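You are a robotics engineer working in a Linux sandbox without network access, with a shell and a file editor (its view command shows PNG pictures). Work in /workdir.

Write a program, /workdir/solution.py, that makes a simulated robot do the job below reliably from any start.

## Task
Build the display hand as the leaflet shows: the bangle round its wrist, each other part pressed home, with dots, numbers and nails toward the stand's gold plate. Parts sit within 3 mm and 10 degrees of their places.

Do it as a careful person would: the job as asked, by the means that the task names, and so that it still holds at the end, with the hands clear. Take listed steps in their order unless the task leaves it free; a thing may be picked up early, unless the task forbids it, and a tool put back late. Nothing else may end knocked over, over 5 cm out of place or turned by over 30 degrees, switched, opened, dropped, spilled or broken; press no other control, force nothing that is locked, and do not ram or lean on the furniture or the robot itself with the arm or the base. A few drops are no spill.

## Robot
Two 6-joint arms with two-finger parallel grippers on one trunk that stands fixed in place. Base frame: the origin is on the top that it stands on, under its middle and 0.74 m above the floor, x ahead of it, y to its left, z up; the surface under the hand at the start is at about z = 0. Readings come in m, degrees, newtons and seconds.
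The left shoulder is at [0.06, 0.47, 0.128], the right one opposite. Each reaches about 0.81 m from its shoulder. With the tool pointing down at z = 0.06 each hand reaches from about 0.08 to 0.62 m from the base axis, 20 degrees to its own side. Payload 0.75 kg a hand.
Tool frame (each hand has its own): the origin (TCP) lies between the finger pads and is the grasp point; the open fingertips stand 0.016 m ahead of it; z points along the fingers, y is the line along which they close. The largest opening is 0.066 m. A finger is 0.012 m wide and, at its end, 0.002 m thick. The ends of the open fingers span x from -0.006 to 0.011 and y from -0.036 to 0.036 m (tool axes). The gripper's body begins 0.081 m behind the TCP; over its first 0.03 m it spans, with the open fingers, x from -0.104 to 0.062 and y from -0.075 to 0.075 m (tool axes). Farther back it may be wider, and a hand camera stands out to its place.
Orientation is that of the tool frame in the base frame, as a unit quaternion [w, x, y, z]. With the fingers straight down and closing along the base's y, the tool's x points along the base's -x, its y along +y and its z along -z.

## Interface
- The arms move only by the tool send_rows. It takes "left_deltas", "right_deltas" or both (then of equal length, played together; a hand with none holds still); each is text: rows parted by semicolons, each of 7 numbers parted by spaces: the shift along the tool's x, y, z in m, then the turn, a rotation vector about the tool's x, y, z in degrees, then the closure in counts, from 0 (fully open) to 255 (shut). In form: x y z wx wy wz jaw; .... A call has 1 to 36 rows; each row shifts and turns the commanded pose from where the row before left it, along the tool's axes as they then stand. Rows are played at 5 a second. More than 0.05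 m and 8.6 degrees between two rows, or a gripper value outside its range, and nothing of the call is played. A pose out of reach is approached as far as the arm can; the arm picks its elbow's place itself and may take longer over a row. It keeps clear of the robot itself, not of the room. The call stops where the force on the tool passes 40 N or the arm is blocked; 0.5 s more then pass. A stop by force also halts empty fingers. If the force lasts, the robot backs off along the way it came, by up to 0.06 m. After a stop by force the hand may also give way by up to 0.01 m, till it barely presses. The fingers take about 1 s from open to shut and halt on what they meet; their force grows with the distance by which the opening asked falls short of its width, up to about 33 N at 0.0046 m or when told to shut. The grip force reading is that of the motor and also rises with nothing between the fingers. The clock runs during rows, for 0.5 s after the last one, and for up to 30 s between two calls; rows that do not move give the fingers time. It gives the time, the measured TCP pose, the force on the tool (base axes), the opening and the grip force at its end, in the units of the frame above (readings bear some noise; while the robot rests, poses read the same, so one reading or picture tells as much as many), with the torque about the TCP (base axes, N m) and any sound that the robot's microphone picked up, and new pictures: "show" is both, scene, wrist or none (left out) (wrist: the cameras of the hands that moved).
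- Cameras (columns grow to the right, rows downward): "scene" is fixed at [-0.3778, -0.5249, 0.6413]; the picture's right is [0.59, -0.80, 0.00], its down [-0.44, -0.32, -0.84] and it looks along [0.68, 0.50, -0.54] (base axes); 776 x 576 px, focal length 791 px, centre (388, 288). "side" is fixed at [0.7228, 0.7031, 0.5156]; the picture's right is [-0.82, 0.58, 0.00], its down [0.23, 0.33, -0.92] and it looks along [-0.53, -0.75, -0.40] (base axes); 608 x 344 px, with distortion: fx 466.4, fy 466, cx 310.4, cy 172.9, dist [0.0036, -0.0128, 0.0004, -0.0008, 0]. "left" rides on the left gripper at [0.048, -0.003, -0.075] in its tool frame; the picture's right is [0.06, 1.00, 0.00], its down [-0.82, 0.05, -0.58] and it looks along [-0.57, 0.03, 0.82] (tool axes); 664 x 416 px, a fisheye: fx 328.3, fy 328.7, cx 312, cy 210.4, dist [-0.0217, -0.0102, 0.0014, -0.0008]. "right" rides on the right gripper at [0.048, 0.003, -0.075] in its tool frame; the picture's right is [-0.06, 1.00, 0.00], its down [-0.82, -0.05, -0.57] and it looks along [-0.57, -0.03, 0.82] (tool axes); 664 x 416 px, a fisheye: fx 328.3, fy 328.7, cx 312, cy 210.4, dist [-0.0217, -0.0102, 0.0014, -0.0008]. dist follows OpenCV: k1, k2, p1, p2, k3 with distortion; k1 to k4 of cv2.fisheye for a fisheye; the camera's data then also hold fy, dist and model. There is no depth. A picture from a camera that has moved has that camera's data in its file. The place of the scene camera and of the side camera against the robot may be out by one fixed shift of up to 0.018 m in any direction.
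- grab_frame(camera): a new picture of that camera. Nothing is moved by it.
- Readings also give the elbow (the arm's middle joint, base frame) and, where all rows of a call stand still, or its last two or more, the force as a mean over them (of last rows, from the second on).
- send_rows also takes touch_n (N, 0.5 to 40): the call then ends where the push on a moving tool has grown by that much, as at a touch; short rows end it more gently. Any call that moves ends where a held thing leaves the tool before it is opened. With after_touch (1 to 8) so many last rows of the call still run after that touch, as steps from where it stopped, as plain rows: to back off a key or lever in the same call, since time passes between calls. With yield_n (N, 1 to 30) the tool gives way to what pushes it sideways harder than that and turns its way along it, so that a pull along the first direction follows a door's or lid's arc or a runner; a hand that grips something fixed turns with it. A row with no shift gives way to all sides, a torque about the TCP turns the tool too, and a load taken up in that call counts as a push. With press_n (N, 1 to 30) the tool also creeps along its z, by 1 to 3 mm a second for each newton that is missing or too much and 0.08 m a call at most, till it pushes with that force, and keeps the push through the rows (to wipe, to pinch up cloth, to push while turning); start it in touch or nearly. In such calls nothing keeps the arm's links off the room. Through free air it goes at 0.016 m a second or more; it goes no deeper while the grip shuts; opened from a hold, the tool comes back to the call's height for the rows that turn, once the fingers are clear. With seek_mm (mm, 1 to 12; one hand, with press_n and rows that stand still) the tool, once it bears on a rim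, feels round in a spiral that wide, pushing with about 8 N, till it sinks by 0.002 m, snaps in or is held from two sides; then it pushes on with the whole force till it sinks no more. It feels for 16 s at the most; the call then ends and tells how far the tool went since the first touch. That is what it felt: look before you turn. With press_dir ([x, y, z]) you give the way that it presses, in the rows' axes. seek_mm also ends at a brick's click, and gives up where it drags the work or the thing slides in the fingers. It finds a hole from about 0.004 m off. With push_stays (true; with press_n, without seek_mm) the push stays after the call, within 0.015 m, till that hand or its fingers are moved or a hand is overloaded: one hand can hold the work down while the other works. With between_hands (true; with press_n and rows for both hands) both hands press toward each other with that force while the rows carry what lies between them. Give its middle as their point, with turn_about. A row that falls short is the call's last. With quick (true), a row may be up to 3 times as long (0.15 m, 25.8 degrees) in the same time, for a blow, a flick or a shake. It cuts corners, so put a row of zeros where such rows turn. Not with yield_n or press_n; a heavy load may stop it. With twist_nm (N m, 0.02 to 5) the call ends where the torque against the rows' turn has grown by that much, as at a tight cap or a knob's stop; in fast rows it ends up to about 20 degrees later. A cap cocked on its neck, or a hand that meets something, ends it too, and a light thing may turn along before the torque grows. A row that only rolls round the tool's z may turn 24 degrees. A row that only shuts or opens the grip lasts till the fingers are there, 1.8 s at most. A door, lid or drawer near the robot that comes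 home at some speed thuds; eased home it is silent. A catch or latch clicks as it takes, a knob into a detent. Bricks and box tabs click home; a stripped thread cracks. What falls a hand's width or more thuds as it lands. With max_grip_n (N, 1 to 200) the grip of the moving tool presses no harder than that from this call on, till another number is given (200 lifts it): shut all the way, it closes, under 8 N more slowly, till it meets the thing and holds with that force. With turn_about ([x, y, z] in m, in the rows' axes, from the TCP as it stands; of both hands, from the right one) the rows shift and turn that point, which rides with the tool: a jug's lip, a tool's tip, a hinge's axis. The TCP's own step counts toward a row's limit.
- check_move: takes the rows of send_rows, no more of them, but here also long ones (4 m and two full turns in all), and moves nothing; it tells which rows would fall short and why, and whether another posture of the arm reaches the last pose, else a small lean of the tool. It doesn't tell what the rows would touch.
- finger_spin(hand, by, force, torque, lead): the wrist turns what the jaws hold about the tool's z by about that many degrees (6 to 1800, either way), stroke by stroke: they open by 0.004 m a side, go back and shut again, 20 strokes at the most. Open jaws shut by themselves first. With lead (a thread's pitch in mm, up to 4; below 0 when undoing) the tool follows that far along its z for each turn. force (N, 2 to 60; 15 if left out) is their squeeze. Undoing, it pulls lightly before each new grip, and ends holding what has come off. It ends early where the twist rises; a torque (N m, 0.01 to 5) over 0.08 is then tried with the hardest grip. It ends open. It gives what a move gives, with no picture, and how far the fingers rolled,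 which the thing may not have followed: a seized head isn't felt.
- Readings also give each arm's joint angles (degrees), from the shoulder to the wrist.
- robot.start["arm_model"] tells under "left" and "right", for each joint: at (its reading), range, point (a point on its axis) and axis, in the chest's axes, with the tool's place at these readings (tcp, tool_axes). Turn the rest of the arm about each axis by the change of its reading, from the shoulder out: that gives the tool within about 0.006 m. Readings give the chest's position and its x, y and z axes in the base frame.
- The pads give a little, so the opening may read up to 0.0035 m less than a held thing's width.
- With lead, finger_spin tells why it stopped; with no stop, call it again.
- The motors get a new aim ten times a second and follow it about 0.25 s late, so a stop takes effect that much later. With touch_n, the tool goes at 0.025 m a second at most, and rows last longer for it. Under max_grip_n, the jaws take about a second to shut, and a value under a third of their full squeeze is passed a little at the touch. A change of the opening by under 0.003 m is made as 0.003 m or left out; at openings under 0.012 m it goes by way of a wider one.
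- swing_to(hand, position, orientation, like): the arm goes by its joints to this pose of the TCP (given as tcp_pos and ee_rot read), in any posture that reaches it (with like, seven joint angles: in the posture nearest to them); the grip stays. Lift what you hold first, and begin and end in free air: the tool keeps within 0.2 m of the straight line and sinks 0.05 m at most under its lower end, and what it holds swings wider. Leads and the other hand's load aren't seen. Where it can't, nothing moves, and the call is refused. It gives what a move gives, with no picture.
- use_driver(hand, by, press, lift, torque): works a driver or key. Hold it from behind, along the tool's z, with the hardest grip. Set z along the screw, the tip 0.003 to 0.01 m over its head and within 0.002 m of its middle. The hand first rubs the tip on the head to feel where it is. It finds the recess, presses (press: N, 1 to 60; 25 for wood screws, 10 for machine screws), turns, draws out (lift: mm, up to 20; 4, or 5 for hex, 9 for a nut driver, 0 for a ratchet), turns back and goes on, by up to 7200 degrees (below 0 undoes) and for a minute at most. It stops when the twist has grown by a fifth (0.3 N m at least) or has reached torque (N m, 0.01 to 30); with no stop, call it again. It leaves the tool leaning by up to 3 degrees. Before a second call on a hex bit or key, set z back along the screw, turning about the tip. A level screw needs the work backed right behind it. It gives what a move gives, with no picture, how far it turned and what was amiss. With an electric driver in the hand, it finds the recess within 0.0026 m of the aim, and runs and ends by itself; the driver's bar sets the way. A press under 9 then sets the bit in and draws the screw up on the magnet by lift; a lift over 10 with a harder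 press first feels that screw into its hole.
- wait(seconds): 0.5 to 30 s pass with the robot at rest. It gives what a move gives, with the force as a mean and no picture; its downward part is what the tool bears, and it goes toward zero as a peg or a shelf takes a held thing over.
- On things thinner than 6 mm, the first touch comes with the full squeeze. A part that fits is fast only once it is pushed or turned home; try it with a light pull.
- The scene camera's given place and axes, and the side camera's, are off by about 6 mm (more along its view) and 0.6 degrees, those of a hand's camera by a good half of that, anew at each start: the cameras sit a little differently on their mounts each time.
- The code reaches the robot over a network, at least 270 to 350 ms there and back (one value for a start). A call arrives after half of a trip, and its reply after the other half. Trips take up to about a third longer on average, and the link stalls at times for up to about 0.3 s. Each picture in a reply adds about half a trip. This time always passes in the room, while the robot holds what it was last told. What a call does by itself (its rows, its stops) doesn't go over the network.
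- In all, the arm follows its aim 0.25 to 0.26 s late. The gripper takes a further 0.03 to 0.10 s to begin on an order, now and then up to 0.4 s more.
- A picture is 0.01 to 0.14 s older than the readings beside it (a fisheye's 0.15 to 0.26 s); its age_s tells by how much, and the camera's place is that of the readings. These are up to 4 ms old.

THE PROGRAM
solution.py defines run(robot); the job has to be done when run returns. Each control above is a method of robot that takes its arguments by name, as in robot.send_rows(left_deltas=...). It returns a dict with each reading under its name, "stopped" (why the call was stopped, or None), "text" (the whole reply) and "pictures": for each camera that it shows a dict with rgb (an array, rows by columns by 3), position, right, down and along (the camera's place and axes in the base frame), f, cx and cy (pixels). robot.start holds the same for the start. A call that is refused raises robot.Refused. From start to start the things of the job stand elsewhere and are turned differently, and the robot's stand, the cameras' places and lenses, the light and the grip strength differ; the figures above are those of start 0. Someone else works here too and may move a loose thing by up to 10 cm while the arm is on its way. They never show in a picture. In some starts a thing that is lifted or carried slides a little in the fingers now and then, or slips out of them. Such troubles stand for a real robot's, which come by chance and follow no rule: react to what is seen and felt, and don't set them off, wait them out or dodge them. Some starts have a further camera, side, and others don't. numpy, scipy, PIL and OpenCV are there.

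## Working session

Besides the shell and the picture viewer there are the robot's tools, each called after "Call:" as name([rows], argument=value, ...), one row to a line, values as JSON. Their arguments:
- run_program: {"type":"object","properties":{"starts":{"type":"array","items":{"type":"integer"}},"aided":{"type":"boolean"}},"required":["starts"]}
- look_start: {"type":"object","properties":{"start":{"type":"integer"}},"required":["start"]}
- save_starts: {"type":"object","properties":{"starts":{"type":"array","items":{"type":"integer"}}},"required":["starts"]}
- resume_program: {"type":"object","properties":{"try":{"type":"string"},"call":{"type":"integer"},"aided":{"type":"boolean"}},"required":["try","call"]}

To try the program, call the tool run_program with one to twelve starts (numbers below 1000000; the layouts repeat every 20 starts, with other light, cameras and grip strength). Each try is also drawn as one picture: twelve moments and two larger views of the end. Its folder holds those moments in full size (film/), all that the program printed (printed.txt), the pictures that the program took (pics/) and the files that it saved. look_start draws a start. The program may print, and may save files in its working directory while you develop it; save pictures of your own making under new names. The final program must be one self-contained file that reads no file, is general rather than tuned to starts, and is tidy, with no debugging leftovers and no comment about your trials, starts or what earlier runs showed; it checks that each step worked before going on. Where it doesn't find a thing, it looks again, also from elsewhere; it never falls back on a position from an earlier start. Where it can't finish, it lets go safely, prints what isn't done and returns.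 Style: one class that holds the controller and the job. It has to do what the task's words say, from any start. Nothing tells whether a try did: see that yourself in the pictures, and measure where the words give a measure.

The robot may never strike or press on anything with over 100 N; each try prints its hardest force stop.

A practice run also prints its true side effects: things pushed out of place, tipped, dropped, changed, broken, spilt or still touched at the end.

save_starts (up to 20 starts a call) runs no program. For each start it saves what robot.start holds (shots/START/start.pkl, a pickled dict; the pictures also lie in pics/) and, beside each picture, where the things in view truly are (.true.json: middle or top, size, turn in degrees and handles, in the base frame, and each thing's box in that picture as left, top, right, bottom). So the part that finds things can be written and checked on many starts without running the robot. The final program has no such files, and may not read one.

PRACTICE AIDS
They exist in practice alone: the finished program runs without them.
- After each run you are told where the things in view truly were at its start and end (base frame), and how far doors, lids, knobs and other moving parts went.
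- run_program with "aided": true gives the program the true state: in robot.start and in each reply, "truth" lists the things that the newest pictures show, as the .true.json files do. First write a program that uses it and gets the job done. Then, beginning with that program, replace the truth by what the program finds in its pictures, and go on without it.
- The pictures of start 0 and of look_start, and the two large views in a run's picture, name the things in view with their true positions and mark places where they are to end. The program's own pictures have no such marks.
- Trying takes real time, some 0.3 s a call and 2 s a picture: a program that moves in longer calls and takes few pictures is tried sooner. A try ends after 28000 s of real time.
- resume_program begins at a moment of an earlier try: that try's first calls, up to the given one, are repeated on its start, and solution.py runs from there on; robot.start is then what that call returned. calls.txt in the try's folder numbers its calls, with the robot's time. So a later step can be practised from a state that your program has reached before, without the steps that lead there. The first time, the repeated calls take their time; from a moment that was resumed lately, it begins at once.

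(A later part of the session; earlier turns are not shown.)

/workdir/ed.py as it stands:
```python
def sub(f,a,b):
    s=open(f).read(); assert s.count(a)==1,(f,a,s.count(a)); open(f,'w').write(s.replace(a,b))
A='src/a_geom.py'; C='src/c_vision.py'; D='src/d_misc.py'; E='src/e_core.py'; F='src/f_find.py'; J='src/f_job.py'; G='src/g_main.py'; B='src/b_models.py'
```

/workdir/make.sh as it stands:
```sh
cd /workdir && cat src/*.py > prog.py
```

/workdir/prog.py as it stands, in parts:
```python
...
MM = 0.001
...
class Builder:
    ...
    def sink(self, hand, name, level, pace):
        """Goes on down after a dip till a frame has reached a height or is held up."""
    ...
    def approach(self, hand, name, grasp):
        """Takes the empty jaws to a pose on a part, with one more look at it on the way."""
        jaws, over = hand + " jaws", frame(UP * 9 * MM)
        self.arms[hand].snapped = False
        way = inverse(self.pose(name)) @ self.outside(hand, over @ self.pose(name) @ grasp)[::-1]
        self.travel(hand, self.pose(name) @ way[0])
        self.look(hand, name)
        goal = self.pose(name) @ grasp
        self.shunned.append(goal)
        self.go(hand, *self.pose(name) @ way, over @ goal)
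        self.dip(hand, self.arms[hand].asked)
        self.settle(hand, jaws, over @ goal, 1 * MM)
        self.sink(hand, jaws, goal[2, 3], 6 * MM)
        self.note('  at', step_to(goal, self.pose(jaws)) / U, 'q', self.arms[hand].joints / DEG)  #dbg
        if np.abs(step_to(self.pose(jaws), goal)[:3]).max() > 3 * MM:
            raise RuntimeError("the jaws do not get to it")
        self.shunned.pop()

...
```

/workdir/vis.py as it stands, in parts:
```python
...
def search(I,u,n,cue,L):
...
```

```bash
cd /workdir && for d in runs/007* runs/014* runs/015*; do echo -n "${d#runs/} "; sed -n '/===== bangle 0/,/===== /p' $d/notes.txt | grep -m1 gripped | sed 's/.*gripped//; s/want 8.7//' | tr -s ' ' | tr '\n' ' '; sed -n '/===== bangle 0/,/===== /p' $d/notes.txt | grep -m2 'look.* ban ' | tail -1| grep -o 'ban [0-9./]*'; done; grep -h gripped runs/015*/notes.txt | python3 -c "
import sys,re,numpy as np
v=np.array([[float(x) for x in re.findall(r'\[([^\]]*)\]',l)[-1].split()] for l in sys.stdin]); print(v.mean(0).round(2),v.std(0).round(2))"
```

```text
007_start3 007_start5 014_start200  7.5 F [0.7 0.3 4. ] [-0.5 0.1 -0.8 0.1 0.2 -0.4] ban 0.84/282/13.8
014_start205  7.4 F [ 0.7 -0.8 2.6] [-0.6 -2.7 -0.3 -0.1 -0. -0.3] ban 0.89/250/15.4
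014_start209 ban 0.04/271/1.0
014_start219  7.2 F [-0.5 0.4 1.9] [ 0.4 -0.1 -0.6 -0.1 0.2 -0.5] ban 0.90/263/14.1
015_start300  7.5 F [0.8 0.2 2.8] [-1.8 1. 0.6 -0.1 0.4 -0.4] ban 0.80/266/13.4
015_start301  6.3 F [-0.1 -2.1 5. ] [-1.1 0.2 -0.8 -0.2 0.2 -0.2] ban 0.86/277/13.2
015_start302  6.7 F [-1.8 1.7 7. ] [-0.4 0.5 0.8 -0.6 0.4 0. ] ban 0.80/264/12.2
015_start303  7.0 F [0.3 0.6 4.2] [-1.2 0.6 -0.7 0.3 0.2 0.1] ban 0.89/256/14.2
015_start304  6.8 F [ 1.3 -1.1 3.1] [-0.1 0. -0.2 -0. -0.2 0.1] ban 0.87/261/13.9
015_start305  7.2 F [ 0.6 -1. 2.5] [ 0.1 -0.4 -1.3 -0.1 -0.1 -0.1] ban 0.91/274/14.4
015_start306  7.5 F [0.3 0.1 2.1] [-0.2 1.2 0.3 0.2 0.4 -0. ] ban 0.93/264/13.7
015_start307  6.8 F [0.5 0.5 4.8] [-0.4 -1.8 -0.7 0.2 -0.3 -0.2] ban 0.89/240/14.5
015_start308  7.2 F [ 0.6 -2. 3. ] [-1.1 1.3 0.1 -0.1 0.5 -0.2] ban 0.91/253/14.0
015_start309 ban 0.01/270/0.4
015_start310  7.1 F [0.1 2.5 5.6] [-1. 0.2 0.4 -0.3 0.5 -0.3] ban 0.87/269/12.7
015_start311  7.4 F [ 3.5 -1. 3.8] [ 0.4 -0.6 -0.1 0. 0.3 0. ] ban 0.91/258/13.8
[-0.01 -0.06  0.15 -0.    0.05  0.01] [0.62 0.67 0.68 0.26 0.22 0.27]sed: can't read runs/007_start3/notes.txt: No such file or directory
sed: can't read runs/007_start3/notes.txt: No such file or directory
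sed: can't read runs/007_start5/notes.txt: No such file or directory
sed: can't read runs/007_start5/notes.txt: No such file or directory
```

```bash
cd /workdir && python3 - <<'E'
from ed import *
sub(J,"self.sink(hand, jaws, goal[2, 3], 6 * MM)","self.sink(hand, jaws, goal[2, 3] - 1.2 * MM * (name == \"bangle\"), 6 * MM)")
E
sh make.sh && cp prog.py prog016.py && cat solution.py
```

```text
import sys; sys.path.insert(0,'/workdir')
from dbg import *
def run(robot): dev_run(robot)
```

Call:
run_program(starts=[304,311,306,310,307,309], aided=true)

```text
start 304: the program ran to its end; ended at 1330 s after 690 calls; force stops 3, the hardest at 45 N; side effects: hand ring tip is still touched; picture: runs/016_start304/film.png
truly, at the start (base frame, m): hand stand middle [0.285, 0.019, 0.017], turned 87.0 degrees; jade bangle middle [0.28, 0.364, 0.01], turned -86.0 degrees; wrist piece middle [0.288, 0.265, 0.032], turned -86.0 degrees; palm piece middle [0.388, 0.324, 0.046], turned -86.0 degrees; thumb piece middle [0.385, -0.242, 0.031], turned -90.0 degrees; index finger piece middle [0.384, -0.131, 0.038], turned -90.0 degrees; middle finger piece middle [0.386, -0.279, 0.044], turned -90.0 degrees; ring finger piece middle [0.385, -0.168, 0.041], turned -90.0 degrees; little finger piece middle [0.385, -0.205, 0.033], turned -90.0 degrees; red nail tip middle [0.294, -0.168, 0.021], turned -90.0 degrees; pink nail tip middle [0.295, -0.279, 0.021], turned -90.0 degrees; gold nail tip middle [0.294, -0.131, 0.021], turned -90.0 degrees; purple nail tip middle [0.294, -0.205, 0.021], turned -90.0 degrees; teal nail tip middle [0.295, -0.242, 0.021], turned -90.0 degrees; white finger tray middle [0.335, -0.205, 0.009], turned -90.0 degrees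; grey hand part tray middle [0.329, 0.32, 0.006], turned -86.0 degrees
truly, at the end (base frame, m): hand stand middle [0.282, 0.019, 0.017], turned 89.0 degrees; jade bangle middle [0.282, 0.019, 0.024], turned -180.0 degrees; wrist piece middle [0.281, 0.019, 0.046], turned 90.0 degrees; palm piece middle [0.281, 0.007, 0.1], turned 89.0 degrees; thumb piece middle [0.28, -0.037, 0.118], turned 92.0 degrees; index finger piece middle [0.281, -0.013, 0.163], turned 89.0 degrees; middle finger piece middle [0.281, 0.008, 0.17], turned 90.0 degrees; ring finger piece middle [0.281, 0.029, 0.166], turned 90.0 degrees; little finger piece middle [0.281, 0.05, 0.158], turned 89.0 degrees; red nail tip middle [0.281, -0.037, 0.152], turned 89.0 degrees; pink nail tip middle [0.281, -0.013, 0.204], turned 88.0 degrees; gold nail tip middle [0.294, -0.131, 0.021], turned -90.0 degrees; purple nail tip middle [0.248, -0.312, 0.221], turned 47.0 degrees; teal nail tip middle [0.282, 0.05, 0.195], turned 88.0 degrees; grey hand part tray middle [0.329, 0.32, 0.006], turned -86.0 degrees; white finger tray middle [0.336, -0.205, 0.009], turned -90.0 degrees
ring nail: it has not snapped home
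ring nail: it has not snapped home
ring nail: it has not snapped home
ring nail: it has not snapped home
ring nail: a move leads out of reach
ring nail: a place is out of reach
Not fitted: ring nail, middle nail

start 311: the program ran to its end; ended at 1094 s after 532 calls; force stops 0; side effects: none; picture: runs/016_start311/film.png
truly, at the start (base frame, m): hand stand middle [0.31, -0.058, 0.017], turned 62.0 degrees; jade bangle middle [0.297, 0.257, 0.01], turned -107.0 degrees; wrist piece middle [0.268, 0.161, 0.032], turned -107.0 degrees; palm piece middle [0.383, 0.18, 0.046], turned -107.0 degrees; thumb piece middle [0.379, -0.324, 0.031], turned -82.0 degrees; index finger piece middle [0.364, -0.214, 0.038], turned -82.0 degrees; middle finger piece middle [0.384, -0.361, 0.044], turned -82.0 degrees; ring finger piece middle [0.369, -0.251, 0.041], turned -82.0 degrees; little finger piece middle [0.374, -0.288, 0.033], turned -82.0 degrees; red nail tip middle [0.279, -0.264, 0.021], turned -82.0 degrees; pink nail tip middle [0.294, -0.373, 0.021], turned -82.0 degrees; gold nail tip middle [0.274, -0.227, 0.021], turned -82.0 degrees; purple nail tip middle [0.284, -0.3, 0.021], turned -82.0 degrees; teal nail tip middle [0.289, -0.337, 0.021], turned -82.0 degrees; grey hand part tray middle [0.326, 0.198, 0.006], turned -107.0 degrees; white finger tray middle [0.324, -0.295, 0.009], turned -82.0 degrees
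truly, at the end (base frame, m): hand stand middle [0.31, -0.058, 0.017], turned 63.0 degrees; jade bangle middle [0.31, -0.057, 0.024], turned 12.0 degrees; wrist piece middle [0.309, -0.058, 0.046], turned 62.0 degrees; palm piece middle [0.304, -0.068, 0.1], turned 62.0 degrees; thumb piece middle [0.283, -0.107, 0.118], turned 62.0 degrees; index finger piece middle [0.295, -0.085, 0.163], turned 61.0 degrees; middle finger piece middle [0.304, -0.067, 0.17], turned 62.0 degrees; ring finger piece middle [0.314, -0.048, 0.166], turned 61.0 degrees; little finger piece middle [0.324, -0.03, 0.158], turned 62.0 degrees; red nail tip middle [0.284, -0.107, 0.152], turned 63.0 degrees; pink nail tip middle [0.295, -0.086, 0.204], turned 63.0 degrees; gold nail tip middle [0.304, -0.067, 0.217], turned 62.0 degrees; purple nail tip middle [0.314, -0.049, 0.21], turned 60.0 degrees; teal nail tip middle [0.324, -0.03, 0.194], turned 60.0 degrees; white finger tray middle [0.325, -0.294, 0.009], turned -82.0 degrees; grey hand part tray middle [0.325, 0.198, 0.006], turned -107.0 degrees

start 306: the program ran to its end; ended at 1283 s after 681 calls; force stops 0; side effects: none; picture: runs/016_start306/film.png
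truly, at the start (base frame, m): hand stand middle [0.272, -0.025, 0.017], turned -83.0 degrees; jade bangle middle [0.227, 0.298, 0.01], turned -99.0 degrees; wrist piece middle [0.212, 0.2, 0.032], turned -99.0 degrees; palm piece middle [0.324, 0.235, 0.046], turned -99.0 degrees; thumb piece middle [0.328, -0.279, 0.031], turned -79.0 degrees; index finger piece middle [0.306, -0.17, 0.038], turned -79.0 degrees; middle finger piece middle [0.335, -0.315, 0.044], turned -79.0 degrees; ring finger piece middle [0.313, -0.206, 0.041], turned -79.0 degrees; little finger piece middle [0.32, -0.243, 0.033], turned -79.0 degrees; red nail tip middle [0.224, -0.224, 0.021], turned -79.0 degrees; pink nail tip middle [0.246, -0.333, 0.021], turned -79.0 degrees; gold nail tip middle [0.217, -0.188, 0.021], turned -79.0 degrees; purple nail tip middle [0.232, -0.261, 0.021], turned -79.0 degrees; teal nail tip middle [0.239, -0.297, 0.021], turned -79.0 degrees; white finger tray middle [0.271, -0.253, 0.009], turned -79.0 degrees; display hand leaflet middle [0.551, -0.197, 0.133], turned -91.0 degrees
truly, at the end (base frame, m): hand stand middle [0.272, -0.026, 0.017], turned -84.0 degrees; jade bangle middle [0.272, -0.026, 0.024], turned 30.0 degrees; wrist piece middle [0.273, -0.026, 0.046], turned -84.0 degrees; palm piece middle [0.272, -0.015, 0.1], turned -84.0 degrees; thumb piece middle [0.267, 0.029, 0.118], turned -82.0 degrees; index finger piece middle [0.27, 0.005, 0.163], turned -84.0 degrees; middle finger piece middle [0.272, -0.016, 0.17], turned -85.0 degrees; ring finger piece middle [0.274, -0.037, 0.166], turned -85.0 degrees; little finger piece middle [0.276, -0.058, 0.158], turned -85.0 degrees; red nail tip middle [0.267, 0.029, 0.153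], turned -81.0 degrees; pink nail tip middle [0.27, 0.005, 0.204], turned -83.0 degrees; gold nail tip middle [0.272, -0.015, 0.217], turned -84.0 degrees; purple nail tip middle [0.274, -0.037, 0.21], turned -85.0 degrees; teal nail tip middle [0.276, -0.058, 0.194], turned -87.0 degrees; white finger tray middle [0.273, -0.252, 0.009], turned -78.0 degrees; grey hand part tray middle [0.264, 0.245, 0.006], turned -99.0 degrees
palm: it does not go onto its seat

start 310: the program ran to its end; ended at 1128 s after 581 calls; force stops 0; side effects: none; picture: runs/016_start310/film.png
truly, at the start (base frame, m): hand stand middle [0.299, -0.009, 0.017], turned 26.0 degrees; jade bangle middle [0.233, 0.296, 0.01], turned -90.0 degrees; wrist piece middle [0.233, 0.196, 0.032], turned -90.0 degrees; palm piece middle [0.338, 0.248, 0.046], turned -90.0 degrees; thumb piece middle [0.323, -0.267, 0.031], turned -84.0 degrees; index finger piece middle [0.311, -0.157, 0.038], turned -84.0 degrees; middle finger piece middle [0.327, -0.304, 0.044], turned -84.0 degrees; ring finger piece middle [0.315, -0.193, 0.041], turned -84.0 degrees; little finger piece middle [0.319, -0.23, 0.033], turned -84.0 degrees; red nail tip middle [0.225, -0.203, 0.021], turned -84.0 degrees; pink nail tip middle [0.237, -0.314, 0.021], turned -84.0 degrees; gold nail tip middle [0.221, -0.167, 0.021], turned -84.0 degrees; purple nail tip middle [0.229, -0.24, 0.021], turned -84.0 degrees; teal nail tip middle [0.233, -0.277, 0.021], turned -84.0 degrees; grey hand part tray middle [0.278, 0.248, 0.006], turned -90.0 degrees; white finger tray middle [0.269, -0.236, 0.009], turned -84.0 degrees
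truly, at the end (base frame, m): hand stand middle [0.306, -0.015, 0.017], turned 19.0 degrees; jade bangle middle [0.305, -0.014, 0.024], turned 108.0 degrees; wrist piece middle [0.306, -0.015, 0.046], turned 19.0 degrees; palm piece middle [0.295, -0.018, 0.1], turned 19.0 degrees; thumb piece middle [0.253, -0.033, 0.118], turned 19.0 degrees; index finger piece middle [0.276, -0.025, 0.163], turned 19.0 degrees; middle finger piece middle [0.296, -0.018, 0.17], turned 19.0 degrees; ring finger piece middle [0.316, -0.011, 0.166], turned 19.0 degrees; little finger piece middle [0.336, -0.004, 0.158], turned 19.0 degrees; red nail tip middle [0.253, -0.033, 0.152], turned 17.0 degrees; pink nail tip middle [0.276, -0.025, 0.204], turned 17.0 degrees; gold nail tip middle [0.296, -0.019, 0.217], turned 22.0 degrees; purple nail tip middle [0.316, -0.011, 0.211], turned 20.0 degrees; teal nail tip middle [0.336, -0.005, 0.194], turned 18.0 degrees; grey hand part tray middle [0.278, 0.248, 0.006], turned -90.0 degrees; white finger tray middle [0.271, -0.234, 0.009], turned -84.0 degrees
ring: no free way

start 307: the program ran to its end; ended at 1004 s after 511 calls; force stops 0; side effects: none; picture: runs/016_start307/film.png
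truly, at the start (base frame, m): hand stand middle [0.233, 0.008, 0.017], turned 66.0 degrees; jade bangle middle [0.236, 0.312, 0.01], turned -92.0 degrees; wrist piece middle [0.232, 0.212, 0.032], turned -92.0 degrees; palm piece middle [0.339, 0.259, 0.046], turned -92.0 degrees; thumb piece middle [0.328, -0.27, 0.031], turned -77.0 degrees; index finger piece middle [0.303, -0.162, 0.038], turned -77.0 degrees; middle finger piece middle [0.336, -0.306, 0.044], turned -77.0 degrees; ring finger piece middle [0.311, -0.198, 0.041], turned -77.0 degrees; little finger piece middle [0.319, -0.234, 0.033], turned -77.0 degrees; red nail tip middle [0.223, -0.218, 0.021], turned -77.0 degrees; pink nail tip middle [0.248, -0.326, 0.021], turned -77.0 degrees; gold nail tip middle [0.214, -0.182, 0.021], turned -77.0 degrees; purple nail tip middle [0.231, -0.254, 0.021], turned -77.0 degrees; teal nail tip middle [0.24, -0.29, 0.021], turned -77.0 degrees; white finger tray middle [0.271, -0.245, 0.009], turned -77.0 degrees; display hand leaflet middle [0.539, -0.212, 0.133], turned -90.0 degrees
truly, at the end (base frame, m): hand stand middle [0.231, 0.007, 0.017], turned 69.0 degrees; jade bangle middle [0.23, 0.008, 0.024], turned 156.0 degrees; wrist piece middle [0.23, 0.008, 0.046], turned 70.0 degrees; palm piece middle [0.226, -0.003, 0.1], turned 70.0 degrees; thumb piece middle [0.21, -0.045, 0.118], turned 70.0 degrees; index finger piece middle [0.219, -0.022, 0.163], turned 70.0 degrees; middle finger piece middle [0.226, -0.002, 0.17], turned 70.0 degrees; ring finger piece middle [0.234, 0.017, 0.166], turned 70.0 degrees; little finger piece middle [0.241, 0.037, 0.158], turned 70.0 degrees; red nail tip middle [0.211, -0.045, 0.152], turned 73.0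 degrees; pink nail tip middle [0.219, -0.022, 0.204], turned 68.0 degrees; gold nail tip middle [0.226, -0.002, 0.217], turned 68.0 degrees; purple nail tip middle [0.234, 0.017, 0.21], turned 71.0 degrees; teal nail tip middle [0.241, 0.037, 0.194], turned 68.0 degrees; white finger tray middle [0.267, -0.248, 0.009], turned -78.0 degrees; grey hand part tray middle [0.279, 0.262, 0.006], turned -92.0 degrees

start 309: the program ran to its end; ended at 1441 s after 695 calls; force stops 0; side effects: none; picture: runs/016_start309/film.png
truly, at the start (base frame, m): hand stand middle [0.288, 0.046, 0.017], turned 130.0 degrees; jade bangle middle [0.278, 0.365, 0.01], turned -100.0 degrees; wrist piece middle [0.261, 0.266, 0.032], turned -100.0 degrees; palm piece middle [0.373, 0.299, 0.046], turned -100.0 degrees; thumb piece middle [0.368, -0.229, 0.031], turned -85.0 degrees; index finger piece middle [0.359, -0.119, 0.038], turned -85.0 degrees; middle finger piece middle [0.372, -0.266, 0.044], turned -85.0 degrees; ring finger piece middle [0.362, -0.155, 0.041], turned -85.0 degrees; little finger piece middle [0.365, -0.192, 0.033], turned -85.0 degrees; red nail tip middle [0.272, -0.163, 0.021], turned -85.0 degrees; pink nail tip middle [0.281, -0.274, 0.021], turned -85.0 degrees; gold nail tip middle [0.268, -0.126, 0.021], turned -85.0 degrees; purple nail tip middle [0.275, -0.2, 0.021], turned -85.0 degrees; teal nail tip middle [0.278, -0.237, 0.021], turned -85.0 degrees; white finger tray middle [0.315, -0.197, 0.009], turned -85.0 degrees; display hand leaflet middle [0.587, -0.081, 0.133], turned -102.0 degrees
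truly, at the end (base frame, m): hand stand middle [0.29, 0.043, 0.017], turned 129.0 degrees; jade bangle middle [0.288, 0.044, 0.024], turned 89.0 degrees; wrist piece middle [0.289, 0.042, 0.046], turned 130.0 degrees; palm piece middle [0.297, 0.033, 0.1], turned 130.0 degrees; thumb piece middle [0.325, -0.001, 0.118], turned 129.0 degrees; index finger piece middle [0.309, 0.018, 0.163], turned 130.0 degrees; middle finger piece middle [0.296, 0.034, 0.17], turned 131.0 degrees; ring finger piece middle [0.282, 0.05, 0.166], turned 130.0 degrees; little finger piece middle [0.269, 0.066, 0.158], turned 130.0 degrees; red nail tip middle [0.326, 0.0, 0.152], turned 132.0 degrees; pink nail tip middle [0.31, 0.019, 0.204], turned 132.0 degrees; gold nail tip middle [0.297, 0.035, 0.217], turned 129.0 degrees; purple nail tip middle [0.283, 0.051, 0.211], turned 131.0 degrees; teal nail tip middle [0.269, 0.067, 0.194], turned 130.0 degrees; grey hand part tray middle [0.314, 0.31, 0.006], turned -100.0 degrees; white finger tray middle [0.326, -0.187, 0.009], turned -87.0 degrees
```

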